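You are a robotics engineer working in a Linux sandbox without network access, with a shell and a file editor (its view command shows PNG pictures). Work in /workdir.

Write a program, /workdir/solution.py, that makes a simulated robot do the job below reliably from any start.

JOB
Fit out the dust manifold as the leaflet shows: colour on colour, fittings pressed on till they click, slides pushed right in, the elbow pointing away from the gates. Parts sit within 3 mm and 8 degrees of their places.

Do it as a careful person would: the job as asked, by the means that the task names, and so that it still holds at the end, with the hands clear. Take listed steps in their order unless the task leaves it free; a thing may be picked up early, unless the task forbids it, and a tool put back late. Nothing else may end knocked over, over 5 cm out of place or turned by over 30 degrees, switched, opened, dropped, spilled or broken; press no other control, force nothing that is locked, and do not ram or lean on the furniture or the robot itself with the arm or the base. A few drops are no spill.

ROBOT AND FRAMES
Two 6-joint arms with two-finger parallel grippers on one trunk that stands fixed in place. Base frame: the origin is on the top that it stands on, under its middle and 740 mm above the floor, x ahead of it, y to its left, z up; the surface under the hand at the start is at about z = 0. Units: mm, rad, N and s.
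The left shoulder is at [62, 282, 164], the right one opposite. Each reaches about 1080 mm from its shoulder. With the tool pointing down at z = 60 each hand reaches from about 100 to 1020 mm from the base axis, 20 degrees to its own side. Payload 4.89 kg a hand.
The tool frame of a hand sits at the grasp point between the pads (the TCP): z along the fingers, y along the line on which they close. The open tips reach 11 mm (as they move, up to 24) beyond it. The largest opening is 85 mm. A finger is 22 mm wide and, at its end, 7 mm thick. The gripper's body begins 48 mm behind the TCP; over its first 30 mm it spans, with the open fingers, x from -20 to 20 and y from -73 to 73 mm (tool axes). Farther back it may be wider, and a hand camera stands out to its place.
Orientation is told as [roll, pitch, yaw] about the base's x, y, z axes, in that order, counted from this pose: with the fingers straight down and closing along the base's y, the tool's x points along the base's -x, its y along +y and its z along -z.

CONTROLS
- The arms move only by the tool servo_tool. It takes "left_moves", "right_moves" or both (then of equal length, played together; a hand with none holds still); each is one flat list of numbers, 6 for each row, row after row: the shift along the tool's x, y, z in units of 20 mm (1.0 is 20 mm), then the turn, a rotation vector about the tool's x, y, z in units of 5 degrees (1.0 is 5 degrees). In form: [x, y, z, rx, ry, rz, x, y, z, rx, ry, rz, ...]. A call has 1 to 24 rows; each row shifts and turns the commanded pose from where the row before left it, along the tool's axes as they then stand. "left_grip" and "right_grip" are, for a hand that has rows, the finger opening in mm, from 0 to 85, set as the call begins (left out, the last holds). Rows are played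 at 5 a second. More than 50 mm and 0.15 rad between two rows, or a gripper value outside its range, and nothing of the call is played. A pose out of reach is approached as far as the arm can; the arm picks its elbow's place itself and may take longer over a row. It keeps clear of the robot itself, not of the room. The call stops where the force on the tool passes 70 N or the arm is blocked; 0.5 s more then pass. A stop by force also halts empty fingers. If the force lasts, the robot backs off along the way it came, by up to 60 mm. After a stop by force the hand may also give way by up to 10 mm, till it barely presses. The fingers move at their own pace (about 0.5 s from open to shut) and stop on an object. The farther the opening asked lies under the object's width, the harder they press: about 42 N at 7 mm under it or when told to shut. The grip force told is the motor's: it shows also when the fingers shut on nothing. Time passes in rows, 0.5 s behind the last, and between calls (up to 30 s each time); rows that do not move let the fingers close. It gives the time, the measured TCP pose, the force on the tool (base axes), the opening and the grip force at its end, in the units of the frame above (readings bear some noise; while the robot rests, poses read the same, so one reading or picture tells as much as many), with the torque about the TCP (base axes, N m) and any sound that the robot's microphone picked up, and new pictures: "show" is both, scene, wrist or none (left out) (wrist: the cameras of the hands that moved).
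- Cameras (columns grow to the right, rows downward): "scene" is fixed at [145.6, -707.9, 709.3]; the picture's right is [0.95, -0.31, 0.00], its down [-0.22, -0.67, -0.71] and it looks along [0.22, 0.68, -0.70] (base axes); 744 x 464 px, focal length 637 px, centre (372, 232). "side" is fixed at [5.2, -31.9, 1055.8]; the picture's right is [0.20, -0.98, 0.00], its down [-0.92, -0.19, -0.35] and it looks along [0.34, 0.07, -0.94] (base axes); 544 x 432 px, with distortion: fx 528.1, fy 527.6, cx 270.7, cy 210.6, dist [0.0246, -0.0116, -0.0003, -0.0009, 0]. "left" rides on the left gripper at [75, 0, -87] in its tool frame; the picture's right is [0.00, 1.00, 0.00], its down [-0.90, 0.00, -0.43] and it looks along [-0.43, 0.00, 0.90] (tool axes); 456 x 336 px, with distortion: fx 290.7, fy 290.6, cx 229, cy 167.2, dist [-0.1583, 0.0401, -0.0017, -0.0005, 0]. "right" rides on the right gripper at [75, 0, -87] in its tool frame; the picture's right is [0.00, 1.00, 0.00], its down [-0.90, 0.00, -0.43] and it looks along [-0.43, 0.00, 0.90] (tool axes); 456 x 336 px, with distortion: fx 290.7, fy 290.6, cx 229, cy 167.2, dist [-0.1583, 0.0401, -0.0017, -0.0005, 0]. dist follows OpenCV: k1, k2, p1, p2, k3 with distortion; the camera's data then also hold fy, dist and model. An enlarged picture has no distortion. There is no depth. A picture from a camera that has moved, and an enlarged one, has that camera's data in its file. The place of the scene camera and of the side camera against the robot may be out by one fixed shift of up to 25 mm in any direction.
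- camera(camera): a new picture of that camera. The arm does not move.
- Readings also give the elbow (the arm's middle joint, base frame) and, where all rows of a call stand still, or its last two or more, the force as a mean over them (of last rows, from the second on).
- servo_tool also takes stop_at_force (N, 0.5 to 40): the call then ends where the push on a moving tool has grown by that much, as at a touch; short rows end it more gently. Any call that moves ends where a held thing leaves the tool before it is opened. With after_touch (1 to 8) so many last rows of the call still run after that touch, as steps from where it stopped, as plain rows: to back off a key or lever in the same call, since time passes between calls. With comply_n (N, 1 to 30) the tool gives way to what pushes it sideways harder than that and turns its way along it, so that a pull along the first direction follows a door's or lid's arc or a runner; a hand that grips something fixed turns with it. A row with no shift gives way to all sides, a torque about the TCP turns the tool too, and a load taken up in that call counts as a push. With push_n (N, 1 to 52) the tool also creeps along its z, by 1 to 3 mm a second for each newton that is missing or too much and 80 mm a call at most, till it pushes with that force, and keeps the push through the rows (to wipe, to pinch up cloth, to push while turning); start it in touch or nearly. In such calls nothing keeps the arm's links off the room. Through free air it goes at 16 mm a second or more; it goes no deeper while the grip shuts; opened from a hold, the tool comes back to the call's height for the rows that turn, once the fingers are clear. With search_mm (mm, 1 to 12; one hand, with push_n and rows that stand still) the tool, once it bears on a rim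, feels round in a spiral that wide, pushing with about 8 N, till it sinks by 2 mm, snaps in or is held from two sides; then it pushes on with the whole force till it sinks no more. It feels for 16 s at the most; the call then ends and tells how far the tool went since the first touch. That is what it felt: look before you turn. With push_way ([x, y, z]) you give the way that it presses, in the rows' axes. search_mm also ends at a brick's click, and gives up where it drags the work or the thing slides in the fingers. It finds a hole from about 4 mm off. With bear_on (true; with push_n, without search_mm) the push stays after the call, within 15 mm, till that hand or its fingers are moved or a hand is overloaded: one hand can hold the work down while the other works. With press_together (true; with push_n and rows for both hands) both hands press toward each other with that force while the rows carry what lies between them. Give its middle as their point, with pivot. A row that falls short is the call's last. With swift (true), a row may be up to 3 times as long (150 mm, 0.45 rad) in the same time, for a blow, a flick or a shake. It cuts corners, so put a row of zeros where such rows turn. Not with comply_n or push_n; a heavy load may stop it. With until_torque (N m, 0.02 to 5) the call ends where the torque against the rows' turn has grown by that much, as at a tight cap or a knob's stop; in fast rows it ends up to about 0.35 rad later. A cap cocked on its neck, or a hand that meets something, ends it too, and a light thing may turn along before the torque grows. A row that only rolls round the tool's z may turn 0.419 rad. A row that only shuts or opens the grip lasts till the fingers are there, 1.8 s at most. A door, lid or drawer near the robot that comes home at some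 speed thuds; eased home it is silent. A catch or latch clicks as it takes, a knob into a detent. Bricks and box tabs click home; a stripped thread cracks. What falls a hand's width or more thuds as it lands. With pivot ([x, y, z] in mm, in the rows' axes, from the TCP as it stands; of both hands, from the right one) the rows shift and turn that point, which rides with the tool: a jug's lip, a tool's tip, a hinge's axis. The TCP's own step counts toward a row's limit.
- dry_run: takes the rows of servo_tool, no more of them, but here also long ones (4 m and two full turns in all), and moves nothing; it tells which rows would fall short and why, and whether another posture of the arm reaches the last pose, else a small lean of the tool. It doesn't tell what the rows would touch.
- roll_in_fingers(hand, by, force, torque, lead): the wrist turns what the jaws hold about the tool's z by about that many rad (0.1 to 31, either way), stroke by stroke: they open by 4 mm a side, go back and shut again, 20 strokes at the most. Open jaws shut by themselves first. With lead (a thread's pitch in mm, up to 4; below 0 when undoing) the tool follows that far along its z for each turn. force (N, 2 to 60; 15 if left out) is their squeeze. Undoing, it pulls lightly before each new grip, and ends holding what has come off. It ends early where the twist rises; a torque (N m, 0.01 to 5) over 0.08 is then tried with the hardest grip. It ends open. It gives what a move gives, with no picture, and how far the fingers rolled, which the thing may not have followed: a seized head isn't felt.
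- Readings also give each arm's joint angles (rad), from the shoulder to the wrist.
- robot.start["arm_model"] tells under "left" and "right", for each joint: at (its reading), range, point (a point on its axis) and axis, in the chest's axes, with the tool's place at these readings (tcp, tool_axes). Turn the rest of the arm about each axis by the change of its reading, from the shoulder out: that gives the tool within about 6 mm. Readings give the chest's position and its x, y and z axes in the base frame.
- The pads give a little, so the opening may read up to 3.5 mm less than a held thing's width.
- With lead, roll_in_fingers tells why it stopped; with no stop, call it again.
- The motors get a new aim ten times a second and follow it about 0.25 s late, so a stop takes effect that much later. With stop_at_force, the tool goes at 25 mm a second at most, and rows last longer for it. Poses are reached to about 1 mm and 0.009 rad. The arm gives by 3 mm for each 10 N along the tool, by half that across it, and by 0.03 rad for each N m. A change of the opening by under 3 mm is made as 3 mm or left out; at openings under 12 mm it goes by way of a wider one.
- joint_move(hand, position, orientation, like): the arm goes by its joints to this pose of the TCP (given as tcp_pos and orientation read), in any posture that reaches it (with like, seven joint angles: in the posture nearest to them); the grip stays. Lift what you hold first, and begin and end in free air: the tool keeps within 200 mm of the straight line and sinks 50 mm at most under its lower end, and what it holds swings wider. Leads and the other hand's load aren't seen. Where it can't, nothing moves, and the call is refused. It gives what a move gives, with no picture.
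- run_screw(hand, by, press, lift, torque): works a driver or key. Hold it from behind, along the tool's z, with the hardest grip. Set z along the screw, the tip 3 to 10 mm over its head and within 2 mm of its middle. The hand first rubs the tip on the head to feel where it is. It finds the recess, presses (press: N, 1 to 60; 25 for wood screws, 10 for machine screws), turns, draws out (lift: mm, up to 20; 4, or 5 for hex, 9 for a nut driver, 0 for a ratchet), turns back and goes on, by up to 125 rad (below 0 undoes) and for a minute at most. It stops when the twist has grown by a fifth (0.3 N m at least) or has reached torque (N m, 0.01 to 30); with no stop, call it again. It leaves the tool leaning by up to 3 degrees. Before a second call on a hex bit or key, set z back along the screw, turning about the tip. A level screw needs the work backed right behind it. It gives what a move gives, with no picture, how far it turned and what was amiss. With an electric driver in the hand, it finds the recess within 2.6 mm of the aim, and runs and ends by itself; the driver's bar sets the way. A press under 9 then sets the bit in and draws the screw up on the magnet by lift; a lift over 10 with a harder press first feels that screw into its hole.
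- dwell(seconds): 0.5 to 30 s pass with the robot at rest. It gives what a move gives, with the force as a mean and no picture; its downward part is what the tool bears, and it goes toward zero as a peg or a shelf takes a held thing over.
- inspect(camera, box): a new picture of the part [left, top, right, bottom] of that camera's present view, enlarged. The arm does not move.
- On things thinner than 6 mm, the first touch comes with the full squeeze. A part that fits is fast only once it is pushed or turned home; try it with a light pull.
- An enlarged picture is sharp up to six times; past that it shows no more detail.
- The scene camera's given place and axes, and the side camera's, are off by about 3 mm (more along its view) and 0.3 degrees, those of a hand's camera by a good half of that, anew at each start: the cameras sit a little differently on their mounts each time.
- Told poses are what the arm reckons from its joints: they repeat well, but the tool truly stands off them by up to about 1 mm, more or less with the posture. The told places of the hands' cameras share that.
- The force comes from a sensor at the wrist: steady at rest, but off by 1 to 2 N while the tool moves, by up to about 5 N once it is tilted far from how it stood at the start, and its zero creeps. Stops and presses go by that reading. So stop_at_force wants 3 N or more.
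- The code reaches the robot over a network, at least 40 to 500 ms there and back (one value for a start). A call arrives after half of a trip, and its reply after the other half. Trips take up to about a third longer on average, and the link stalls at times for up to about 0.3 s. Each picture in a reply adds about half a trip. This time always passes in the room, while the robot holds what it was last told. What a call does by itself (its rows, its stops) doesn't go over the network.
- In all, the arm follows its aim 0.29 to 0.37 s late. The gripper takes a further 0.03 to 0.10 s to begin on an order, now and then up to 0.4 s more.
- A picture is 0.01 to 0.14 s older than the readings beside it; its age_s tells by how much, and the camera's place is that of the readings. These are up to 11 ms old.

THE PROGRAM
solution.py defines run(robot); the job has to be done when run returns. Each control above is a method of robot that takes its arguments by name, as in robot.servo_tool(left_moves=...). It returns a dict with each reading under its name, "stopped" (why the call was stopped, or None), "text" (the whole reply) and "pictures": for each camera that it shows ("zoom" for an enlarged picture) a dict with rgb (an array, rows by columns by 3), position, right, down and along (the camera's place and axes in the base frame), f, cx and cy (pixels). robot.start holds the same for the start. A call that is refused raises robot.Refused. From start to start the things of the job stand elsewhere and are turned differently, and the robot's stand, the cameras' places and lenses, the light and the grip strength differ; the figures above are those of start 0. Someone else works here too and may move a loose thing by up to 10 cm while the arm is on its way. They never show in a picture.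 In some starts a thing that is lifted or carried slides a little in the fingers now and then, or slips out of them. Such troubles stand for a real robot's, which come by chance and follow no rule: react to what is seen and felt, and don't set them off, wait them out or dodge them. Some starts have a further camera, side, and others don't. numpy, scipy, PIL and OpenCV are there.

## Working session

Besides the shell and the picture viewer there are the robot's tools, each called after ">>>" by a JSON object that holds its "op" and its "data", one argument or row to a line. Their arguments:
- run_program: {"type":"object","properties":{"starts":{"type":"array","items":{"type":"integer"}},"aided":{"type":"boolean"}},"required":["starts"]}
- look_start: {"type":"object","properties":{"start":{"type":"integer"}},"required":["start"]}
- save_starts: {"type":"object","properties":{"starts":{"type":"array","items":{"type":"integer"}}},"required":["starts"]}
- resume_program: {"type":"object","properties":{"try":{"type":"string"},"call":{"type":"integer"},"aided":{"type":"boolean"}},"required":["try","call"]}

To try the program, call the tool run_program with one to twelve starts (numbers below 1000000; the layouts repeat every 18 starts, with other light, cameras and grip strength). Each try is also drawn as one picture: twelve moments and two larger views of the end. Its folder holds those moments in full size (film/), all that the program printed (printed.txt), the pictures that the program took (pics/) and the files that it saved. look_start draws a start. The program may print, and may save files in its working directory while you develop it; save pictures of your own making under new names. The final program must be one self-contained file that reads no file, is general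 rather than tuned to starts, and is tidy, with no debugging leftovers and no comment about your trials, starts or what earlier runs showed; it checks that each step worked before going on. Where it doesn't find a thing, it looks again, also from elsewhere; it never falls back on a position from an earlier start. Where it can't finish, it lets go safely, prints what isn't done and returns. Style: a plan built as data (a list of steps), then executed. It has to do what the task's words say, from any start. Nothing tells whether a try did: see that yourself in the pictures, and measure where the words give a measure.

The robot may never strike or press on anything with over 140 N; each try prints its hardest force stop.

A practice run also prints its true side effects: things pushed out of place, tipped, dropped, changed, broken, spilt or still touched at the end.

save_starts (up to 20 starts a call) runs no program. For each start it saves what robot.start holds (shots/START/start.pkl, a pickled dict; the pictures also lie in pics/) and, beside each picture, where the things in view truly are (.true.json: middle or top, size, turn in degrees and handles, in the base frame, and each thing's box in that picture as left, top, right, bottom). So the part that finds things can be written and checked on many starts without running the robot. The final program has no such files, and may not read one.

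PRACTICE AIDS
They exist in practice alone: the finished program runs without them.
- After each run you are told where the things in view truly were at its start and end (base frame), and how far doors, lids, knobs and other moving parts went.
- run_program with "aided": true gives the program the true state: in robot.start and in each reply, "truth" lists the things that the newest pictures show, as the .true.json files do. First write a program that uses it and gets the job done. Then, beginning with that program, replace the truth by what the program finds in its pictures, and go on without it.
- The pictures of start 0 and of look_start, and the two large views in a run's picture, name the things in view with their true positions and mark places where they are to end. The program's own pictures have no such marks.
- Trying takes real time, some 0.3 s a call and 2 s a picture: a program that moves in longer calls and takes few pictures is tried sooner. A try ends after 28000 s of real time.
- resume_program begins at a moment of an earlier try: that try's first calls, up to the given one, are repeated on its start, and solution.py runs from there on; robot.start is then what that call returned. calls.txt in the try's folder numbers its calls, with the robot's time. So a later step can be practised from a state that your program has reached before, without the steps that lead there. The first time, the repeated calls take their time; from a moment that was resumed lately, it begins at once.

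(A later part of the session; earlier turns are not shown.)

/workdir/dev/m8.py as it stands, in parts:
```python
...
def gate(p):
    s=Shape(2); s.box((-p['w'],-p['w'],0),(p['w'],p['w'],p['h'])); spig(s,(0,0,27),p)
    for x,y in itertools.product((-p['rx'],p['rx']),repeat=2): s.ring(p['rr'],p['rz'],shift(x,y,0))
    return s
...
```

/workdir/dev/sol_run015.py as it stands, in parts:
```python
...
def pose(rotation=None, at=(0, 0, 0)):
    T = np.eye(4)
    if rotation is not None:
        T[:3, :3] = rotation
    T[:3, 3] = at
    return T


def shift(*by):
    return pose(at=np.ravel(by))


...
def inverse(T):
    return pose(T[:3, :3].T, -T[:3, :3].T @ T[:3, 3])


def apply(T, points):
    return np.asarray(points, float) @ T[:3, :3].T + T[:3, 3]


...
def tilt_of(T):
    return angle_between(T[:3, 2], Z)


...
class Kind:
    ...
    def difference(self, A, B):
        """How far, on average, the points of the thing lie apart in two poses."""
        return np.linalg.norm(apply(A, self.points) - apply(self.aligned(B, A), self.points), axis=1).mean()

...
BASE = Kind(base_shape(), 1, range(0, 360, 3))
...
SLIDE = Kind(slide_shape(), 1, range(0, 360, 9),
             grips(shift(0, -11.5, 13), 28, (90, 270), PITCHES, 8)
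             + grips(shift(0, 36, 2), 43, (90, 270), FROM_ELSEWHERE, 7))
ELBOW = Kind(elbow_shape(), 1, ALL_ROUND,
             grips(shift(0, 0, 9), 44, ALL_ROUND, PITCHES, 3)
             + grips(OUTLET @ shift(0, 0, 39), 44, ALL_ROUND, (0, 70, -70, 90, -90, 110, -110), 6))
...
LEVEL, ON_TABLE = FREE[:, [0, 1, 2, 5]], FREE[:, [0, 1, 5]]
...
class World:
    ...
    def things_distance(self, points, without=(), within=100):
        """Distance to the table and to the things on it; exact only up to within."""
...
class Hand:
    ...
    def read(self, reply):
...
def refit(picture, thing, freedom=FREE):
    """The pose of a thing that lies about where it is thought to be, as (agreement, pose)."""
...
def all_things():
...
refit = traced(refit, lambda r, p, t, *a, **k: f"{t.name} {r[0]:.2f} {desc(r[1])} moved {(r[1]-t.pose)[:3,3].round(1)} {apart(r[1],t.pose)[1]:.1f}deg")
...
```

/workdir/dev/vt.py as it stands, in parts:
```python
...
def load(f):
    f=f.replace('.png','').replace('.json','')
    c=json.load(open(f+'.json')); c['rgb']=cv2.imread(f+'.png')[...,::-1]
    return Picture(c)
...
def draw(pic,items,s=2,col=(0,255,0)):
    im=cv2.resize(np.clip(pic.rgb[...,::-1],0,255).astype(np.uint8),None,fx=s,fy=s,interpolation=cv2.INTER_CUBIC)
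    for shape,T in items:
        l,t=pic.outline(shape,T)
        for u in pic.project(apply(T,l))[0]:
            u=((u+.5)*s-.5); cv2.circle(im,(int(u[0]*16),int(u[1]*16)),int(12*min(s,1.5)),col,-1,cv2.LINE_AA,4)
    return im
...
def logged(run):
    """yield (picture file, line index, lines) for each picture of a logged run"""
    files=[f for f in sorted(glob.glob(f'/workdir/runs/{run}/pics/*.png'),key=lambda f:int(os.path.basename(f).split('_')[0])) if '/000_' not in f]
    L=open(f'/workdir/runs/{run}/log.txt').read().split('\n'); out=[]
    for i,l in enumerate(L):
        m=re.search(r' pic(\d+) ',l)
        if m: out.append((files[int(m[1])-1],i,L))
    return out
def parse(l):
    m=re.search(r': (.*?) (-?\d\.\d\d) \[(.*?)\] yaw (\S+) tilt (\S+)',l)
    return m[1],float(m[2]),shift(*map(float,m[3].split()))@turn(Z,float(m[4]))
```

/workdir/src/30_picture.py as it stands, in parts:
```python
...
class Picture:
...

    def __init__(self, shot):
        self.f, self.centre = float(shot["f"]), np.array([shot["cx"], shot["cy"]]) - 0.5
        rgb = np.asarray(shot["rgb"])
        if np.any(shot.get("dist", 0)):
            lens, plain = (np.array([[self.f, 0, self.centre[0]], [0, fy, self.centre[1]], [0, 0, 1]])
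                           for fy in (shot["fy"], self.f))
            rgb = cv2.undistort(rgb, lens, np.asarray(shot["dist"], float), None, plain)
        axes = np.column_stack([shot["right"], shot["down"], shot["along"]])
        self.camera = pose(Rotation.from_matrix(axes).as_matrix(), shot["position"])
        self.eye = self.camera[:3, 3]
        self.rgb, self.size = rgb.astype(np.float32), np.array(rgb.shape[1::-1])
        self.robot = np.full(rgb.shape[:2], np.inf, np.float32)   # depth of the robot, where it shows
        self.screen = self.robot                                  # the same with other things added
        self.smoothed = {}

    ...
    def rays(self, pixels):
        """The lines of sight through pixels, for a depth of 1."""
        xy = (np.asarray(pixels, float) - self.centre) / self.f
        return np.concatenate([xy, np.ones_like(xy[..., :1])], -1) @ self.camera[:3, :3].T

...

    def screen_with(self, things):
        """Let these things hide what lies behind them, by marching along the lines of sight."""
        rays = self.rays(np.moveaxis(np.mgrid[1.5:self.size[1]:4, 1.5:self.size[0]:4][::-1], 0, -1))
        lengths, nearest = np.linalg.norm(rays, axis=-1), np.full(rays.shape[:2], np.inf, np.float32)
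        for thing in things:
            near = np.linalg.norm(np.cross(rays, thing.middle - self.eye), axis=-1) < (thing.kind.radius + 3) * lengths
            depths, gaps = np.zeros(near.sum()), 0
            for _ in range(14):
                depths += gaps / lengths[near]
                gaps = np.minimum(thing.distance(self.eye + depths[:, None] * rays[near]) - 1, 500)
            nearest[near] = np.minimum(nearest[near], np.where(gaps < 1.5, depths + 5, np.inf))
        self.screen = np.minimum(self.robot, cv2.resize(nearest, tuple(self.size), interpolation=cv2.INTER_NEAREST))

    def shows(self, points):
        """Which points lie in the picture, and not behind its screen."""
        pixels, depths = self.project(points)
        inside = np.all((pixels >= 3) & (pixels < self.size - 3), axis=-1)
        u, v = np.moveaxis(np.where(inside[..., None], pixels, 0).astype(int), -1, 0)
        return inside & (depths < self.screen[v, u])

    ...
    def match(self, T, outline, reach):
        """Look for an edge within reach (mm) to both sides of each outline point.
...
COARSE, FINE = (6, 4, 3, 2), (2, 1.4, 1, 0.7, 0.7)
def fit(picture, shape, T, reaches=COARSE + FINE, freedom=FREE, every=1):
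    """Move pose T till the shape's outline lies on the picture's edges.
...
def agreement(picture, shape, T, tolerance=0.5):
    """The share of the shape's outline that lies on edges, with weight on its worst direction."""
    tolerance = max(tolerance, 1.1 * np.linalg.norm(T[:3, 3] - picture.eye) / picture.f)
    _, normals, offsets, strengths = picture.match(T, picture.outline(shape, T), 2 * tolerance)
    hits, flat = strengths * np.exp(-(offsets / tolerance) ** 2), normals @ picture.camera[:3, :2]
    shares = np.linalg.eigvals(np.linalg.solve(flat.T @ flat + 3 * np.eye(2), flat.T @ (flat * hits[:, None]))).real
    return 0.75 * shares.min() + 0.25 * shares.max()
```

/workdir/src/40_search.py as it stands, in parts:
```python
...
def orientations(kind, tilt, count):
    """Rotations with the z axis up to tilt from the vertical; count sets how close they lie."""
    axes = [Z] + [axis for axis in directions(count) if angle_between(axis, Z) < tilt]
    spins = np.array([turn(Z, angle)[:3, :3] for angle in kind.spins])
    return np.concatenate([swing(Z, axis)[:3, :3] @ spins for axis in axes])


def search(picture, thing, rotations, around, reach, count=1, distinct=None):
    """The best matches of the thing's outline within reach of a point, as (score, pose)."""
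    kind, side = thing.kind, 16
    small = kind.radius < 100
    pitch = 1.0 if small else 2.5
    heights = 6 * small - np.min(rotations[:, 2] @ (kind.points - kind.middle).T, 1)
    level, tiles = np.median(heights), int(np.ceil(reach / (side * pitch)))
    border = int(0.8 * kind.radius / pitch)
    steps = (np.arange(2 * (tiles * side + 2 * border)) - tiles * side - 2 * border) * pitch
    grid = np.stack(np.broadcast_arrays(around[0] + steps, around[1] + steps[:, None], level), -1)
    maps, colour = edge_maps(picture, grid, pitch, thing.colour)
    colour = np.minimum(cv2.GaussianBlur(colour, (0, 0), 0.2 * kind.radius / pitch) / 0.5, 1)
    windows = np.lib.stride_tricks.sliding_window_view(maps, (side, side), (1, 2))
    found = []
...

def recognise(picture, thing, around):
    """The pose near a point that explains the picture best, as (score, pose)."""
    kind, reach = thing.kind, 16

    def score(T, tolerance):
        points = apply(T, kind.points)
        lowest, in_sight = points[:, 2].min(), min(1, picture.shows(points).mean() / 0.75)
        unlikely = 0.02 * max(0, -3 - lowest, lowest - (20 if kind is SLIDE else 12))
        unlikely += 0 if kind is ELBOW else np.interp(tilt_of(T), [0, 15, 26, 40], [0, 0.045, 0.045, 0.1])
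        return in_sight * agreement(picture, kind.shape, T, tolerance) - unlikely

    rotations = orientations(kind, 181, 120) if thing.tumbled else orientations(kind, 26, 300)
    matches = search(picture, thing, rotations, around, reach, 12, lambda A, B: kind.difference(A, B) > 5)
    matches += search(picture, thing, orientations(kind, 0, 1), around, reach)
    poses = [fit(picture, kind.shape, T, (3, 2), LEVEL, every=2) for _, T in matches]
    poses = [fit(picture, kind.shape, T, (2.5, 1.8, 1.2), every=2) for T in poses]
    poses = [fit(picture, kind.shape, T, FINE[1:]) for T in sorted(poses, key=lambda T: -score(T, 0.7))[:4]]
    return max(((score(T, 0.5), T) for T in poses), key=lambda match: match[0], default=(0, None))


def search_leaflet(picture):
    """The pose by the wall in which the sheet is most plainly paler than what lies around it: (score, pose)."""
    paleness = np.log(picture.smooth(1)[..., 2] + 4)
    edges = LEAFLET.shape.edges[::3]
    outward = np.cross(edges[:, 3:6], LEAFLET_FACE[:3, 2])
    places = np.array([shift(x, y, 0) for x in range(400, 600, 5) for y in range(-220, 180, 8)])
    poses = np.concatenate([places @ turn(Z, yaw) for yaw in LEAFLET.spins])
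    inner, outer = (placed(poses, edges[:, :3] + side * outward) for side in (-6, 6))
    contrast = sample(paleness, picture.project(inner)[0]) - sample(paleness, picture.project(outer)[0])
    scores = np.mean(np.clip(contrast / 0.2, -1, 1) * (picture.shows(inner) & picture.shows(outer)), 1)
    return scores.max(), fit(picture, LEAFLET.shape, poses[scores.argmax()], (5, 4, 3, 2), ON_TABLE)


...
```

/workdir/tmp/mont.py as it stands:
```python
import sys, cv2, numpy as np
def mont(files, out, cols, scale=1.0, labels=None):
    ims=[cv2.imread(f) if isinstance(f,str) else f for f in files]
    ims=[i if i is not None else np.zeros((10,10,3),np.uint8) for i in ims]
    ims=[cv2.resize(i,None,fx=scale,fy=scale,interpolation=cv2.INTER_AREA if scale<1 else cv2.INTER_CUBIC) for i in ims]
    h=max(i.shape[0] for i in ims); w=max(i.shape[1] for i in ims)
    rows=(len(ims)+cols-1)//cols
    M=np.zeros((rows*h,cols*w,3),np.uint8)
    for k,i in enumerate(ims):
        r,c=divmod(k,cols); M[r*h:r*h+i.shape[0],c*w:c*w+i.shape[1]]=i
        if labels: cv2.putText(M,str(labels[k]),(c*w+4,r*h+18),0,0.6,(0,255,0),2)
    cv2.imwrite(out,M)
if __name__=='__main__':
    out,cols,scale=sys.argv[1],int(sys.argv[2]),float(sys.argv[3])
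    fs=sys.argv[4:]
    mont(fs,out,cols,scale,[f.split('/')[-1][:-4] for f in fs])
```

```bash
cd /workdir && cut -c1-200 runs/015_start15/log.txt | head -75 | grep -v "^   #.*moves"
```

```text
   #5 pic1 camera {'camera': 'left'}
   #7 pic2 camera {'camera': 'left'}
   #8 pic3 inspect {'camera': 'left', 'box': [307, 61, 443, 161]}
 > recognise: red gate 0.78 [274.6 188.8   5.9] yaw 31.8 tilt 0.5 (0.5s)
 > recognise: red cuff 0.29 [272.7 180.7   5.3] yaw 4.7 tilt 2.2 (0.4s)
   #9 pic4 inspect {'camera': 'left', 'box': [290, 149, 409, 236]}
 > recognise: yellow gate 0.71 [396.3 175.9   5.7] yaw 71.5 tilt 0.2 (0.3s)
 > recognise: yellow cuff 0.19 [381.4 167.4  11.1] yaw -0.6 tilt 1.6 (0.4s)
   #10 pic5 inspect {'camera': 'left', 'box': [277, 0, 432, 114]}
 > recognise: blue gate 0.74 [173.4 148.5   5.7] yaw 1.9 tilt 0.2 (0.4s)
 > recognise: blue cuff 0.24 [181.8 149.4  -2.2] yaw -6.3 tilt 10.3 (0.4s)
   #11 pic6 inspect {'camera': 'left', 'box': [326, 113, 456, 209]}
 > recognise: red gate 0.22 [349.5 278.3  16.1] yaw 13.1 tilt 10.2 (0.4s)
 > recognise: red cuff 0.63 [350.3 286.    1.6] yaw -0.3 tilt 0.2 (0.3s)
   #12 pic7 inspect {'camera': 'left', 'box': [315, 60, 456, 164]}
 > recognise: blue gate 0.18 [266.4 252.5  13.3] yaw 45.7 tilt 4.7 (0.4s)
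 > recognise: blue cuff 0.58 [276.2 268.2   2.2] yaw 0.4 tilt 0.2 (0.3s)
   #13 pic8 inspect {'camera': 'left', 'box': [0, 130, 120, 219]}
 > recognise: slide 3 0.32 [ 339.6 -273.4   10.8] yaw -80.3 tilt 22.8 (0.2s)
 > recognise: cap 2 0.19 [ 368.3 -265.3    7.9] yaw -1.5 tilt 10.7 (0.2s)
 > recognise: elbow 0.32 [ 365.7 -260.5   17.1] yaw 165.6 tilt 54.7 (1.8s)
   #14 pic9 inspect {'camera': 'left', 'box': [0, 137, 119, 224]}
 > recognise: slide 3 0.70 [ 343.7 -312.8   15.3] yaw -89.4 tilt 0.7 (0.3s)
 > recognise: cap 2 0.22 [ 373.5 -307.     8.7] yaw 2.5 tilt 9.1 (0.2s)
 > recognise: elbow 0.34 [ 373.8 -333.9   17.8] yaw 9.8 tilt 41.3 (0.6s)
   #15 pic10 inspect {'camera': 'left', 'box': [272, 42, 418, 149]}
 > recognise: slide 2 0.23 [220.6 140.7  22.1] yaw -99.8 tilt 22.5 (0.2s)
 > recognise: cap 2 0.14 [241.3 144.5   8.2] yaw 0.9 tilt 1.4 (0.1s)
 > recognise: elbow 0.27 [249.5 146.8  17.9] yaw 89.8 tilt 19.8 (0.5s)
   #17 pic11 camera {'camera': 'left'}
   #18 pic12 inspect {'camera': 'left', 'box': [185, 43, 321, 143]}
 > recognise: slide 2 0.72 [ 254.5 -315.6   14.8] yaw -89.9 tilt 0.3 (0.2s)
 > recognise: cap 2 0.21 [ 286.5 -312.7   11. ] yaw -4.1 tilt 5.5 (0.1s)
 > recognise: elbow 0.39 [ 298.9 -318.5   -0. ] yaw 90.3 tilt 12.8 (0.5s)
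   #19 pic13 inspect {'camera': 'left', 'box': [117, 48, 242, 140]}
 > recognise: slide 1 0.27 [ 315.3 -389.8   14.9] yaw -177.1 tilt 5.1 (0.2s)
 > recognise: cap 2 0.71 [ 316.1 -402.2    5. ] yaw 0.1 tilt 1.0 (0.1s)
 > recognise: elbow 0.28 [ 3.165e+02 -4.043e+02  4.000e-01] yaw -86.3 tilt 1.0 (0.6s)
   #20 pic14 inspect {'camera': 'left', 'box': [64, 118, 175, 200]}
 > recognise: slide 1 0.30 [ 440.3 -435.3   15.9] yaw -174.8 tilt 21.5 (0.2s)
 > recognise: cap 1 0.21 [ 440.7 -466.6   11.2] yaw 1.8 tilt 25.5 (0.1s)
 > recognise: elbow 0.34 [ 436.3 -487.4   38.2] yaw -175.3 tilt 121.1 (0.5s)
   #21 pic15 inspect {'camera': 'left', 'box': [220, 12, 364, 118]}
 > recognise: slide 1 0.19 [ 236.8 -289.1   16.5] yaw 85.9 tilt 16.9 (0.2s)
 > recognise: cap 1 0.14 [ 241.7 -290.8   14. ] yaw 3.5 tilt 22.4 (0.1s)
 > recognise: elbow 0.28 [ 257.  -286.6   48.6] yaw 87.9 tilt 89.2 (0.4s)
   #22 pic16 inspect {'camera': 'left', 'box': [78, 123, 189, 205]}
 > recognise: slide 1 0.28 [ 431.4 -426.1   31.5] yaw -171.1 tilt 22.9 (0.3s)
 > recognise: cap 1 0.48 [ 440.9 -442.7   14.4] yaw 7.1 tilt 19.5 (0.2s)
 > recognise: elbow 0.38 [ 419.  -414.3   63.1] yaw -158.3 tilt 105.6 (0.5s)
   #23 pic17 inspect {'camera': 'left', 'box': [104, 85, 237, 182]}
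 > recognise: slide 1 0.24 [ 372.4 -389.6   17.1] yaw -2.1 tilt 5.9 (0.2s)
 > recognise: cap 2 0.05 [ 373.3 -373.9    3.2] yaw -0.5 tilt 3.6 (0.2s)
 > recognise: elbow 0.18 [ 358.3 -407.6   77.8] yaw 11.0 tilt 124.6 (0.5s)
   #24 pic18 inspect {'camera': 'left', 'box': [181, 65, 324, 171]}
 > recognise: slide 1 0.31 [ 308.3 -292.6    7.3] yaw 90.1 tilt 7.2 (0.2s)
 > recognise: cap 2 0.11 [ 305.8 -289.    11.5] yaw 0.1 tilt 3.5 (0.1s)
 > recognise: elbow 0.33 [ 281.9 -266.1   51.1] yaw -179.2 tilt 77.6 (0.5s)
   #26 pic19 camera {'camera': 'left'}
   #27 pic20 inspect {'camera': 'left', 'box': [76, 0, 215, 103]}
 > recognise: slide 1 0.12 [267.6 108.8   8.9] yaw -90.1 tilt 19.9 (0.2s)
 > recognise: cap 2 0.05 [302.7 109.9   9.8] yaw 0.2 tilt 2.8 (0.2s)
 > recognise: elbow 0.11 [325.1 118.5  37.4] yaw 88.3 tilt 64.1 (0.4s)
   #28 pic21 inspect {'camera': 'left', 'box': [61, 0, 199, 101]}
 > recognise: slide 1 0.13 [312.6 111.2  16. ] yaw -89.9 tilt 19.3 (0.2s)
 > recognise: cap 2 0.06 [326.8 116.8   9.4] yaw -0.8 tilt 1.5 (0.2s)
 > recognise: elbow 0.14 [304.  116.5  32.4] yaw 101.9 tilt 74.9 (0.5s)
   #29 pic22 inspect {'camera': 'left', 'box': [226, 0, 377, 111]}
```

```bash
cd /workdir && awk '/#122 t204/,0' runs/015_start4/log.txt | cut -c1-230 | grep -v "recognise.* 0\.[0-3]" | head -16; grep -h "grip: 0.0" runs/01[2-5]_*/log.txt | grep -o "gap [0-9.]*" | sort | uniq -c; grep -h "choose_grasp: elbow" runs/01[2-5]_*/log.txt | cut -c1-120
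```

```text
   #122 t204.9 {left_moves: 4} -> [379.0, 158.2, 102.6] [-0.035, -0.183, 1.776] F[-0.2, 0.0, -0.6] gap 55.9 
   #123 pic45 inspect {'camera': 'left', 'box': [61, 86, 401, 336]}
 > refit: red gate 0.77 [378.5 164.   73.7] yaw 11.4 tilt 10.5 moved [-0.3  0.2 -0.4] 0.2deg (0.0s)
   #124 t207.8 {left_moves: 7} -> [253.2, -44.2, 177.0] [0.002, -0.002, 1.368] F[-0.3, 0.2, 1.1] gap 0.0 [stopped in row 7 (left hand): the held thing left the tool; the commanded pose is now the measured one]
red gate: the red gate slipped out of the fingers
   #125 t209.9 {seconds: 1.5} -> [382.5, -646.1, 261.2] [0.0, 0.0, -0.958] F[0.1, -0.1, -0.4] gap 56.4 
   #126 t211.6 {left_moves: 3} -> [257.2, -14.5, 295.9] [-0.003, 0.267, 1.4] F[-0.5, -0.8, 0.7] gap 0.0 
   #127 pic46 camera {'camera': 'left'}
   #128 t213.8 {left_moves: 3} -> [294.5, 27.6, 295.6] [-0.002, 0.26, 1.744] F[-0.4, -0.8, 0.5] gap 0.0 
   #129 pic47 camera {'camera': 'left'}
   #130 t217.7 {left_moves: 11} -> [319.0, -233.9, 279.1] [-0.34, 0.262, 0.346] F[-0.5, -0.5, 0.6] gap 0.0 
   #131 pic48 camera {'camera': 'left'}
   #132 t223.3 {left_moves: 19} -> [350.1, 300.0, 292.7] [-0.005, 0.269, 0.7] F[-0.8, -0.4, 0.0] gap 0.0 
   #133 pic49 camera {'camera': 'left'}
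   #134 t226.3 {left_moves: 7} -> [148.4, 251.1, 294.0] [-0.002, 0.256, -0.003] F[0.1, -0.5, -0.4] gap 0.0 
   #135 pic50 camera {'camera': 'left'}
      1 gap 0.0
      5 gap 27.9
      2 gap 28.1
      1 gap 28.3
      1 gap 37.9
      4 gap 38.9
      1 gap 43.2
      2 gap 43.3
      3 gap 43.6
     11 gap 43.7
      6 gap 43.9
      4 gap 44.1
      4 gap 55.9
      6 gap 56.1
 > choose_grasp: elbow right pitch 120 w 44 cost 1939 [13.4 39.  39.2] yaw -90.0 tilt 60.0 (0.7s)
 > choose_grasp: elbow right pitch 120 w 44 cost 1010 [13.4 39.  39.2] yaw -90.0 tilt 60.0 (0.7s)
 > choose_grasp: elbow right pitch 90 w 44 cost 1621 [15. -4.  9.] yaw 165.0 tilt 90.0 (0.7s)
 > choose_grasp: elbow right pitch 90 w 44 cost 981 [15. -4.  9.] yaw 165.0 tilt 90.0 (0.7s)
 > choose_grasp: elbow right pitch 120 w 44 cost 1940 [13.4 39.  39.2] yaw -90.0 tilt 60.0 (0.8s)
 > choose_grasp: elbow right pitch 120 w 44 cost 986 [13.4 39.  39.2] yaw -90.0 tilt 60.0 (0.7s)
 > choose_grasp: elbow right pitch 90 w 44 cost 1627 [15. -4.  9.] yaw 165.0 tilt 90.0 (0.7s)
 > choose_grasp: elbow right pitch 90 w 44 cost 1008 [15. -4.  9.] yaw 165.0 tilt 90.0 (0.7s)
 > choose_grasp: elbow right pitch 120 w 44 cost 1939 [13.4 39.  39.2] yaw -90.0 tilt 60.0 (0.8s)
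 > choose_grasp: elbow right pitch 120 w 44 cost 1000 [13.4 39.  39.2] yaw -90.0 tilt 60.0 (0.8s)
 > choose_grasp: elbow right pitch 104 w 44 cost 1433 [14.1 44.3 43.2] yaw 109.4 tilt 75.9 (0.8s)
 > choose_grasp: elbow right pitch 104 w 44 cost 966 [14.1 44.3 43.2] yaw 109.4 tilt 75.9 (0.7s)
 > choose_grasp: elbow right pitch 150 w 44 cost 1095 [ 3.9  6.7 -4.4] yaw 60.0 tilt 30.0 (0.8s)
 > choose_grasp: elbow right pitch 150 w 44 cost 465 [ 3.9  6.7 -4.4] yaw 60.0 tilt 30.0 (0.8s)
```

```bash
cd /workdir && python3 - <<'E'
import sys; sys.path.insert(0,'dev')
from vt import *
fs=logged('015_start4')
print([os.path.basename(f[0]) for f in fs][30:50])
E
python3 tmp/mont.py tmp/a.png 3 1 runs/015_start4/pics/*032_*.png runs/015_start4/pics/*033_*.png runs/015_start4/pics/*034_*.png runs/015_start4/pics/*035_*.png runs/015_start15/pics/*016_*.png runs/015_start15/pics/*011_*.png; ls runs/015_start4/pics | head -5
```

```text
['086_zoom.png', '089_zoom.png', '099_right.png', '100_zoom.png', '104_zoom.png', '110_zoom.png', '113_zoom.png', '116_zoom.png', '123_zoom.png', '127_left.png', '128_zoom.png', '139_zoom.png', '142_zoom.png', '145_zoom.png', '151_zoom.png', '155_left.png', '157_left.png', '160_left.png', '162_left.png', '164_left.png']
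000_left.json
000_left.png
000_right.json
000_right.png
000_scene.json
```

```bash
cd /workdir && python3 - <<'E'
import sys; sys.path.insert(0,'dev')
from vt import *
a=[f[0] for f in logged('015_start4')]; b=[f[0] for f in logged('015_start15')]
os.system('python3 tmp/mont.py tmp/a.png 3 0.9 '+' '.join([a[31],a[33],a[45],a[46],b[15],b[10]]))
E
```

```text
(no output)
```

View /workdir/tmp/a.png

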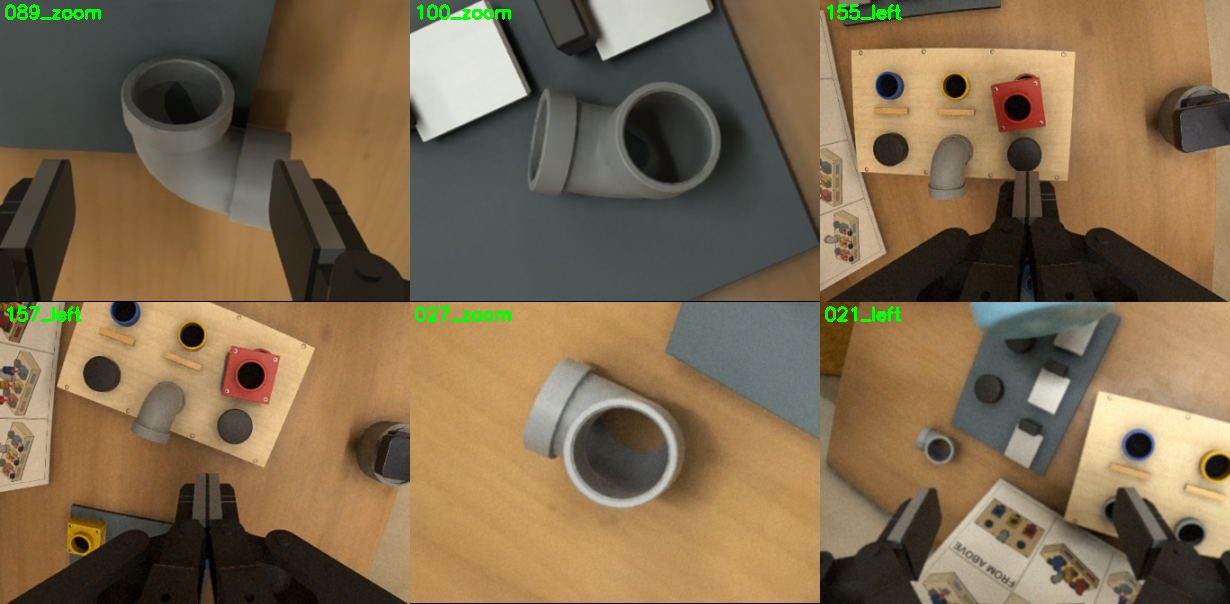

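```bash
cd /workdir && export OMP_NUM_THREADS=1 OPENBLAS_NUM_THREADS=1
for s in 1 10 4; do grep "refit: base" runs/015_start$s/log.txt | cut -c10-80 | awk '{printf "%s | ", $0} END {print ""}' | sed 's/ tilt 0.0 moved[^|]*//g; s/: base//g'; done
cat > dev/b1.py <<'E'
import sys; sys.path.insert(0,'dev')
from vt import *
ims=[]
for f,i,L in logged('015_start1'):
    if 'refit: base' in L[i+1] and len(ims)<20:
        p=load(f); n,s,T=parse(L[i+1])
        ims.append((abs(T[2,3]-1),draw(p,[(BASE.shape,T)],1.4),T[2,3]))
ims.sort(key=lambda a:-a[0]); print([round(a[2],1) for a in ims])
cv2.imwrite('tmp/a.png',np.vstack([np.hstack([a[1] for a in ims[k:k+2]]) for k in (0,2)]))
E
python3 dev/b1.py
```

```text
 base 0.74 [258.8 -14.8   2.8] yaw -86.0|  base 0.76 [260.3 -13.3   2.7] yaw -86.1|  base 0.78 [257.5 -15.6   2.5] yaw -86.3|  base 0.78 [259.3 -17.3   1.9] yaw -86.3|  base 0.73 [259.2 -17.4   2.1] yaw -86.3|  base 0.66 [257.  -15.9   1.6] yaw -86.2|  base 0.84 [259.6 -15.9   2.3] yaw -86.3|  base 0.83 [259.9 -16.4  -1.3] yaw -86.3|  base 0.81 [260.1 -16.1  -0.3] yaw -86.4|  base 0.80 [260.7 -16.3  -0.8] yaw -86.4|  base 0.82 [ 2.609e+02 -1.580e+01 -1.000e-01] yaw -86.5|  base 0.81 [261.1 -15.2   2.5] yaw -86.5|  base 0.60 [261.3 -15.6   3. ] yaw -86.4|  base 0.68 [261.8 -15.6   2.4] yaw -86.6|  base 0.79 [260.4 -16.3   2.8] yaw -86.5|  base 0.70 [259.7 -15.9   2.4] yaw -86.6| 
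 base 0.83 [268.9  53.6  -2.1] yaw 175.3|  base 0.78 [269.1  53.5  -0.7] yaw 175.3|  base 0.52 [269.   55.4   3.7] yaw 175.2|  base 0.81 [265.1  54.9   3.9] yaw 175.2|  base 0.76 [268.7  55.4   4.1] yaw 175.2|  base 0.80 [268.6  54.3   4.7] yaw 175.2|  base 0.85 [265.6  53.    5.5] yaw 175.1|  base 0.80 [265.6  52.5   6.3] yaw 175.2|  base 0.82 [265.8  52.3   4.6] yaw 175.2|  base 0.76 [266.2  51.7   4.9] yaw 175.2|  base 0.65 [264.7  49.4   2.4] yaw 175.1|  base 0.78 [265.6  49.9   4.1] yaw 175.3| 
 base 0.74 [341.1 -63.4  -0.6] yaw -11.8|  base 0.75 [342.4 -63.   -0.6] yaw -11.8|  base 0.67 [341.7 -65.3  -2.5] yaw -11.6| 
[np.float64(-1.3), np.float64(3.0), np.float64(-0.8), np.float64(2.8), np.float64(2.8), np.float64(2.7), np.float64(2.5), np.float64(2.5), np.float64(2.4), np.float64(2.4), np.float64(-0.3), np.float64(2.3), np.float64(2.1), np.float64(-0.1), np.float64(1.9), np.float64(1.6)]
```

View /workdir/tmp/a.png

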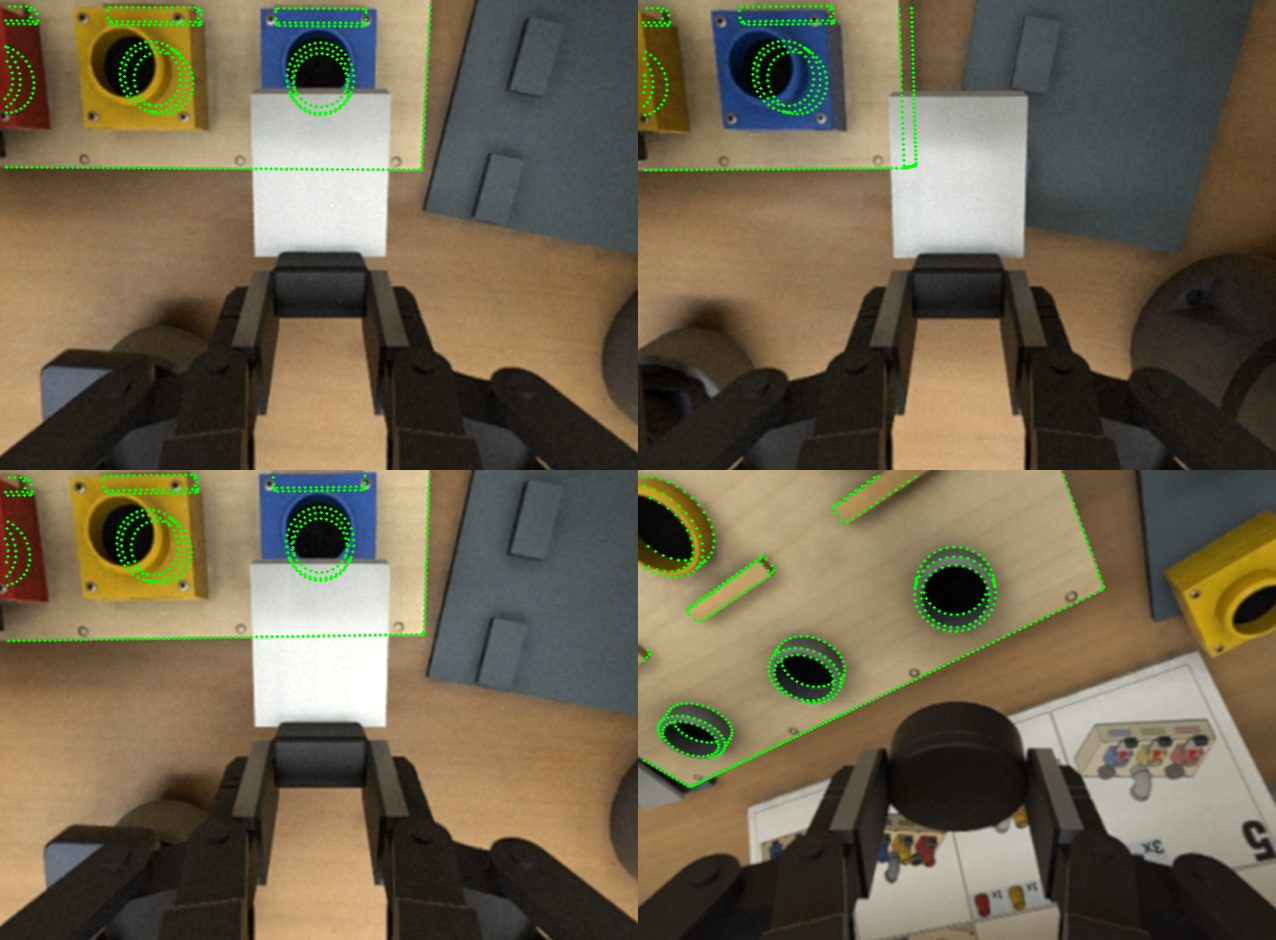

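```bash
cd /workdir && cp -r src dev/src_run015 && python3 - <<'E'
import re
def sub(f,a,b,n=1):
    s=open(f).read(); assert s.count(a)>=1,(f,a); open(f,'w').write(s.replace(a,b) if n==0 else s.replace(a,b,n))
f='src/30_picture.py'
sub(f,'def __init__(self, shot):','def __init__(self, shot, forward=0.0):')
sub(f,'self.camera = pose(Rotation.from_matrix(axes).as_matrix(), shot["position"])','self.camera = pose(Rotation.from_matrix(axes).as_matrix(), shot["position"]) @ shift(0, 0, forward)')
sub(f,'''    def screen_with(self, things):
        """Let these things hide what lies behind them, by marching along the lines of sight."""''','''    def screen_with(self, things, floor=0.0):
        """Let these things hide what lies behind them, as far as they rise over the floor."""''')
sub(f,'''            nearest[near] = np.minimum(nearest[near], np.where(gaps < 1.5, depths + 5, np.inf))''','''            met = (gaps < 1.5) & (self.eye[2] + depths * rays[near][:, 2] > floor)
            nearest[near] = np.minimum(nearest[near], np.where(met, depths + 5, np.inf))''')
f='src/40_search.py'
sub(f,'''    """The best matches of the thing's outline within reach of a point, as (score, pose)."""''','''    """The best matches of the thing's outline, as (score, pose). It rests as high as the point around."""''')
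sub(f,'heights = 6 * small - np.min(','heights = around[2] - np.min(')
s=open(f).read()
a=s.index('def recognise('); b=s.index('def search_leaflet')
s=s[:a]+'''def unlikeliness(world, thing, T):
    """Grows as a pose floats over, or sinks into, the table and the other things, and as it leans."""
    gap = world.things_distance(apply(T, thing.kind.points), (thing,)).min()
    leaning = np.interp(tilt_of(T), [0, 15, 26, 40], [0, 0.045, 0.045, 0.1]) * (thing.kind is not ELBOW)
    return leaning + 0.02 * max(0, -3 - gap, gap - (20 if thing.kind is SLIDE else 12))


def recognise(world, picture, thing, around):
    """The pose, resting near a point, that explains the picture best, as (score, pose)."""
    kind, reach = thing.kind, 32 if thing.kind is ELBOW else 16

    def score(T, tolerance):
        in_sight = min(1, picture.shows(apply(T, kind.points)).mean() / 0.75)
        return in_sight * agreement(picture, kind.shape, T, tolerance) - unlikeliness(world, thing, T)

    rotations = orientations(kind, 181, 120) if thing.tumbled else orientations(kind, 26, 300)
    matches = search(picture, thing, rotations, around, reach, 12, lambda A, B: kind.difference(A, B) > 5)
    matches += search(picture, thing, orientations(kind, 0, 1), around, reach)
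    poses = [fit(picture, kind.shape, T, (3, 2), LEVEL, every=2) for _, T in matches]
    poses = [fit(picture, kind.shape, T, (2.5, 1.8, 1.2), every=2) for T in poses]
    poses = [fit(picture, kind.shape, T, FINE[1:]) for T in sorted(poses, key=lambda T: -score(T, 0.7))[:4]]
    return max(((score(T, 0.5), T) for T in poses), key=lambda match: match[0], default=(0, None))


'''+s[b:]
open(f,'w').write(s)
E
cat dev/s7.py; cat dev/fake.py | head -70; python3 - <<'E'
import pickle
d=pickle.load(open('/workdir/runs/009_start15/data.pkl','rb'))
print(len(d),[ (e['tag'],e.get('thing')) for e in d][:30]); print(d[1]['truth'][:3])
E
```

```text
exec(open('/workdir/dev/vt.py').read())
KIND={'slide':SLIDE,'cap':CAP,'gate':GATE,'cuff':CUFF,'elbow':ELBOW}
res=[]
for k,d in list(dataset().items())[int(sys.argv[1])::2]:
    for e in d:
        if e['tag']!='zoom': continue
        t=e['thing']; n=t['name']; kind=KIND[n.split()[-1]]; col=n.split()[0] if n.split()[0] in COLOURS else 'grey'
        p=pic(e); c=np.array(t['centre'],float); row=[]
        for K in ([GATE,CUFF] if col!='grey' else [SLIDE,CAP,ELBOW]):
            s,T=recognise(p,Thing('x',K,col,tumbled=K is ELBOW),c)
            if K is kind: good=s; err=np.linalg.norm(apply(T,K.middle)[:2]-c[:2]) if T is not None else 99
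            else: row.append(s)
        s2=max(recognise(p,Thing('x',K,col,tumbled=True),c+[50,0,0])[0] for K in ([CUFF] if col!='grey' else [CAP,SLIDE]))
        res.append((n.split()[-1],good,err,max(row),s2,k))
for n in KIND:
    r=np.array([x[1:] for x in res if x[0]==n]); print(n,len(r),'true',np.percentile(r[:,0],[0,10,25,50]).round(2),'err',np.percentile(r[:,1],[50,90,100]).round(1),'wrong',np.percentile(r[:,2],[50,90,100]).round(2),'off',np.percentile(r[:,3],[50,90,100]).round(2))
import glob,pickle,sys,os,time,json
exec(''.join(open(f).read() for f in sorted(glob.glob('/workdir/src/*.py'))))
class Fake:
    class Refused(Exception): pass
    def __init__(s,k):
        s.start=pickle.load(open(f'/workdir/shots/{k}/start.pkl','rb')); s.st=dict(s.start); s.t=0; s.trace=[]
        s.arm={h:Arm(s.start['arm_model'][h],np.array(s.start['chest position'])) for h in ('left','right')}
        for a in s.arm.values(): a.low-=0.03; a.high+=0.03
    def servo_tool(s,**k):
        for h in ('left','right'):
            if h+'_moves' in k:
                T=pose(Rotation.from_euler('xyz',s.st[h+'_orientation']).as_matrix(),s.st[h+'_tcp_pos'])@TOOL_DOWN
                rows=np.reshape(k[h+'_moves'],(-1,6)); s.t+=len(rows)*.2+.8
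                for r in rows:
                    assert np.linalg.norm(r[:3])*20<=50 and np.radians(np.linalg.norm(r[3:])*5)<=.15,r
                    T=T@pose(twist(np.radians(r[3:]*5)),r[:3]*20); q=s.arm[h].solve(T)[0]; assert not np.isnan(q).any(); s.trace.append((h,T[:3,3]))
                s.st[h+'_tcp_pos']=T[:3,3]; s.st[h+'_orientation']=Rotation.from_matrix((T@TOOL_DOWN)[:3,:3]).as_euler('xyz'); s.st[h+'_joint angles']=np.insert(q,2,0)
                if h+'_grip' in k: s.st[h+'_finger_gap']=k[h+'_grip']
        return dict(s.st)
if __name__=='__main__':
    for k in (0,4,15,16):
        r=Fake(k); w=World(r,all_things()); draw_back(w)
        for s in [(330,-330),(310,0),(330,280),(120,260),(440,-400),(200,-300)]:
            t=time.time(); h=take_view(w,np.array([*s,20.]),380); print(k,s,h.side,h.pose[:3,3].round(),(h.pose@h.camera)[:3,3].round(),h.joints.round(2),h.other.joints[0].round(2),round(time.time()-t,1),round(r.t))
    print(h.rests[0],h.arm.chain(h.rests)[0][:,:3,3])
26 [('wide', None), ('zoom', {'name': 'gate slide', 'centre': [187.0, -315.0, 29.0], 'size': [43.0, 67.0, 24.0], 'yaw': -90.0, 'tilt': 0, 'foot_top_z': [17.0, 41.0]}), ('zoom', {'name': 'gate slide', 'centre': [275.0, -315.0, 29.0], 'size': [43.0, 67.0, 24.0], 'yaw': -90.0, 'tilt': 0, 'foot_top_z': [17.0, 41.0]}), ('zoom', {'name': 'gate slide', 'centre': [363.0, -315.0, 29.0], 'size': [43.0, 67.0, 24.0], 'yaw': -90.0, 'tilt': 0, 'foot_top_z': [17.0, 41.0]}), ('zoom', {'name': 'outlet elbow', 'centre': [439.0, -448.0, 25.0], 'size': [44.0, 64.0, 68.0], 'yaw': 4.0, 'tilt': 154, 'foot_top_z': [-22.0, 73.0]}), ('zoom', {'name': 'blanking cap', 'centre': [229.0, -386.0, 18.0], 'size': [44.0, 44.0, 18.0], 'yaw': -53.0, 'tilt': 0, 'foot_top_z': [9.0, 27.0]}), ('zoom', {'name': 'blanking cap',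 'centre': [316.0, -401.0, 18.0], 'size': [44.0, 44.0, 18.0], 'yaw': 170.0, 'tilt': 0, 'foot_top_z': [9.0, 27.0]}), ('wide', None), ('zoom', {'name': 'red blast gate', 'centre': [274.0, 188.0, 29.0], 'size': [56.0, 56.0, 39.0], 'yaw': 32.0, 'tilt': 0, 'foot_top_z': [9.0, 48.0]}), ('zoom', {'name': 'yellow blast gate', 'centre': [396.0, 175.0, 29.0], 'size': [56.0, 56.0, 39.0], 'yaw': 161.0, 'tilt': 0, 'foot_top_z': [9.0, 48.0]}), ('wide', None), ('zoom', {'name': 'red blast gate', 'centre': [274.0, 188.0, 29.0], 'size': [56.0, 56.0, 39.0], 'yaw': 32.0, 'tilt': 0, 'foot_top_z': [9.0, 48.0]}), ('zoom', {'name': 'red hose cuff', 'centre': [348.0, 282.0, 34.0], 'size': [44.0, 44.0, 50.0], 'yaw': 145.0, 'tilt': 0, 'foot_top_z': [9.0, 59.0]}), ('zoom', {'name': 'yellow blast gate', 'centre': [396.0, 175.0, 29.0], 'size': [56.0, 56.0, 39.0], 'yaw': 161.0, 'tilt': 0, 'foot_top_z': [9.0, 48.0]}), ('zoom', {'name': 'blue blast gate', 'centre': [173.0, 148.0, 29.0], 'size': [56.0, 56.0, 39.0], 'yaw': -178.0, 'tilt': 0, 'foot_top_z': [9.0, 48.0]}), ('zoom', {'name': 'blue hose cuff', 'centre': [275.0, 265.0, 34.0], 'size': [44.0, 44.0, 50.0], 'yaw': -90.0, 'tilt': 0, 'foot_top_z': [9.0, 59.0]}), ('wide', None), ('zoom', {'name': 'blue blast gate', 'centre': [173.0, 148.0, 29.0], 'size': [56.0, 56.0, 39.0], 'yaw': -178.0, 'tilt': 0, 'foot_top_z': [9.0, 48.0]}), ('wide', None), ('zoom', {'name': 'gate slide', 'centre': [363.0, -315.0, 29.0], 'size': [43.0, 67.0, 24.0], 'yaw': -90.0, 'tilt': 0, 'foot_top_z': [17.0, 41.0]}), ('zoom', {'name': 'outlet elbow', 'centre': [439.0, -448.0, 25.0], 'size': [44.0, 64.0, 68.0], 'yaw': 4.0, 'tilt': 154, 'foot_top_z': [-22.0, 73.0]}), ('zoom', {'name': 'blanking cap', 'centre': [316.0, -401.0, 18.0], 'size': [44.0, 44.0, 18.0], 'yaw': 170.0, 'tilt':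 0, 'foot_top_z': [9.0, 27.0]}), ('wide', None), ('zoom', {'name': 'gate slide', 'centre': [187.0, -315.0, 29.0], 'size': [43.0, 67.0, 24.0], 'yaw': -90.0, 'tilt': 0, 'foot_top_z': [17.0, 41.0]}), ('zoom', {'name': 'gate slide', 'centre': [275.0, -315.0, 29.0], 'size': [43.0, 67.0, 24.0], 'yaw': -90.0, 'tilt': 0, 'foot_top_z': [17.0, 41.0]}), ('zoom', {'name': 'blanking cap', 'centre': [229.0, -386.0, 18.0], 'size': [44.0, 44.0, 18.0], 'yaw': -53.0, 'tilt': 0, 'foot_top_z': [9.0, 27.0]})]
[{'name': 'manifold base', 'centre': [304.0, -85.0, 37.0], 'size': [300.0, 170.0, 74.0], 'yaw': -77.0, 'tilt': 0, 'foot_top_z': [0.0, 74.0]}, {'name': 'gate slide', 'centre': [187.0, -315.0, 29.0], 'size': [43.0, 67.0, 24.0], 'yaw': -90.0, 'tilt': 0, 'foot_top_z': [17.0, 41.0]}, {'name': 'gate slide', 'centre': [275.0, -315.0, 29.0], 'size': [43.0, 67.0, 24.0], 'yaw': -90.0, 'tilt': 0, 'foot_top_z': [17.0, 41.0]}]
```

```bash
cd /workdir && export OMP_NUM_THREADS=1 OPENBLAS_NUM_THREADS=1 && awk '/== STEP slide in the red|== STEP slide in the blue/{p=1} p' runs/015_start10/log.txt | grep "push_n\|comply\|3.5}" | cut -c1-170 | head -13
cat > dev/v1.py <<'E'
import sys; sys.path.insert(0,'dev')
from vt import *
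ims=[]
for run in ('015_start1','015_start10'):
  states=sorted(glob.glob(f'runs/{run}/state_*.pkl'),key=lambda f:int(f.split('_')[-1][:-4]))
  for f,i,L in logged(run):
    if ' heard ' in L[i+2] and L[i+2].startswith(('slide','red c','yellow c','blue c')):
        n=int(re.search(r'#(\d+)',L[i])[1]); nxt=[s for s in states if int(s.split('_')[-1][:-4])>=n]
        if not nxt: continue
        st=pickle.load(open(nxt[0],'rb')); things={t.name:t for t in all_things()}
        for k,t in things.items(): t.pose=st[k][0]
        name=parse(L[i+1])[0]; part=things[name]; gate=things[st[name][1]]; seat=st[name][2]
        p=load(f); p.screen_with([t for t in things.values() if t is not gate and t.pose is not None])
        s,T=refit(p,gate,LEVEL); d=(T-gate.pose)[:3,3].round(1); gate.pose=T; part.pose=T@seat
        p.screen_with([t for t in things.values() if t is not part and t.pose is not None])
        way=part.pose[:3,1] if part.kind is SLIDE else -Z
        sc=[agreement(p,part.kind.shape,shift(-o*way)@part.pose,0.7) for o in np.arange(-3,8)]
        s2,T2=refit(p,part,LEVEL); s3,T3=refit(p,part,np.r_[way,0,0,0][:,None])
        print(name,'gate',round(s,2),d,'scan',np.round(sc,2),'| level',round(s2,2),(inverse(part.pose)@T2)[:3,3].round(1),'| 1dof',round(s3,2),(inverse(part.pose)@T3)[:3,3].round(1))
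        if part.kind is SLIDE: ims.append(draw(p,[(SLIDE.shape,part.pose)],0.9))
cv2.imwrite('tmp/a.png',np.vstack([np.hstack([cv2.resize(a,(410,302)) for a in ims[k:k+3]]) for k in (0,3)]))
E
python3 dev/v1.py
```

```text
   #193 t324.7 {left_moves: 7, stop_at_force: 3.5} -> [368.0, 169.5, 115.2] [0.012, 0.253, 1.477] F[1.1, 0.3, -1.0] gap 28.1 
   #194 t327.5 {left_moves: 10, comply_n: 2.5, stop_at_force: 6} -> [364.7, 131.2, 115.0] [0.011, 0.253, 1.475] F[2.0, 0.9, -0.8] gap 28.1 
   #195 t329.9 {left_moves: 8, push_n: 4.7, push_way: [0.97, -0.01, 0.25]} -> [364.4, 128.0, 115.2] [0.011, 0.253, 1.475] F[2.5, 1.0, -1.1] gap 28.1 
   #196 t331.1 {left_moves: 2, push_n: 1.2, push_way: [0.97, -0.01, 0.25]} -> [364.4, 128.0, 115.1] [0.011, 0.253, 1.477] F[2.6, 0.5, -0.8] gap 28.1 
   #216 t366.5 {left_moves: 7, stop_at_force: 3.5} -> [279.2, 183.6, 114.9] [0.0, 0.26, 1.478] F[0.2, 0.4, -1.2] gap 28.1 ["stopped in row 5 (left hand): the force on the
   #218 t369.3 {left_moves: 7, stop_at_force: 3.5} -> [279.2, 186.0, 117.5] [0.0, 0.276, 1.48] F[0.1, 1.4, -0.7] gap 28.1 ["stopped in row 4 (left hand): the force on the
   #220 t372.5 {left_moves: 7, stop_at_force: 3.5} -> [277.8, 175.4, 114.5] [-0.005, 0.267, 1.478] F[0.0, 0.8, -1.1] gap 28.1 
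   #221 t375.3 {left_moves: 10, comply_n: 2.5, stop_at_force: 6} -> [274.8, 138.2, 114.0] [-0.004, 0.267, 1.47] F[0.2, 0.9, -1.2] gap 28.1 
   #222 t377.7 {left_moves: 8, push_n: 5.21, push_way: [0.96, -0.01, 0.26]} -> [274.0, 134.9, 114.3] [-0.007, 0.265, 1.473] F[1.9, 1.1, -1.2] gap 28.1 
   #223 t378.9 {left_moves: 2, push_n: 1.71, push_way: [0.97, -0.01, 0.26]} -> [274.3, 134.5, 114.2] [-0.005, 0.265, 1.473] F[0.6, 1.0, -0.9] gap 28.1 
   #244 t417.0 {left_moves: 7, stop_at_force: 3.5} -> [189.4, 183.6, 114.9] [0.07, 0.257, 1.491] F[0.5, 0.9, -1.2] gap 28.3 
   #245 t419.8 {left_moves: 10, comply_n: 2.5, stop_at_force: 6} -> [186.9, 145.6, 114.8] [0.07, 0.257, 1.491] F[-0.1, 0.7, -0.9] gap 28.3 
   #246 t422.2 {left_moves: 8, push_n: 5.22, push_way: [0.97, -0.01, 0.25]} -> [186.5, 141.6, 114.7] [0.07, 0.253, 1.49] F[0.0, 3.9, -0.4] gap 28.3 
slide 1 gate 0.81 [-0.1  0.1  0.5] scan [0.19 0.35 0.58 0.57 0.37 0.41 0.18 0.15 0.14 0.11 0.12] | level 0.49 [6.8 1.6 3.4] | 1dof 0.47 [-0.   1.4  0. ]
slide 3 gate 0.73 [-0.1  0.1 -0.7] scan [0.16 0.24 0.66 0.62 0.48 0.41 0.21 0.15 0.15 0.13 0.14] | level 0.78 [-0.3 -0.5 -0.6] | 1dof 0.6 [ 0.  -0.4  0. ]
slide 2 gate 0.81 [-0.2  0.1 -0.6] scan [0.24 0.38 0.6  0.63 0.33 0.41 0.2  0.14 0.13 0.13 0.13] | level 0.77 [ 0.4 -0.4 -1.4] | 1dof 0.56 [ 0.  -0.2  0. ]
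red cuff gate 0.8 [ 0.1 -0.1 -0. ] scan [0.27 0.4  0.58 0.58 0.46 0.36 0.31 0.28 0.28 0.28 0.26] | level 0.6 [-0.  -0.5 -1.6] | 1dof 0.56 [ 0.   0.  -0.6]
yellow cuff gate 0.7 [-0.2 -0.1  0.4] scan [0.59 0.63 0.66 0.65 0.62 0.58 0.55 0.53 0.51 0.5  0.47] | level 0.53 [ 1.   1.9 -7.3] | 1dof 0.56 [ 0.   0.  -0.2]
slide 1 gate 0.78 [-0.1 -0.6 -0.4] scan [0.13 0.29 0.44 0.58 0.63 0.37 0.31 0.18 0.15 0.12 0.09] | level 0.69 [ 0.3  0.2 -0.4] | 1dof 0.56 [0.  0.3 0. ]
slide 3 gate 0.74 [-0.8 -0.6 -2. ] scan [0.16 0.18 0.4  0.36 0.27 0.26 0.11 0.08 0.09 0.06 0.06] | level 0.79 [ 0.7 -0.4 -0.4] | 1dof 0.37 [ 0.  -0.3  0. ]
slide 2 gate 0.83 [ 0.7 -0.3  0.8] scan [0.2  0.43 0.72 0.75 0.39 0.4  0.21 0.18 0.17 0.14 0.14] | level 0.81 [-0.1 -0.3 -1.3] | 1dof 0.7 [ 0.  -0.1  0. ]
red cuff gate 0.81 [ 0.1  0.3 -0.4] scan [0.62 0.68 0.71 0.69 0.64 0.59 0.56 0.54 0.53 0.52 0.5 ] | level 0.7 [ 0.2  0.1 -0.3] | 1dof 0.65 [ 0.   0.  -0.9]
yellow cuff gate 0.83 [ 0.  -0.2 -0.1] scan [0.22 0.31 0.41 0.68 0.46 0.25 0.21 0.2  0.2  0.34 0.3 ] | level 0.65 [-0.5  1.3 -0.8] | 1dof 0.61 [0. 0. 0.]
```

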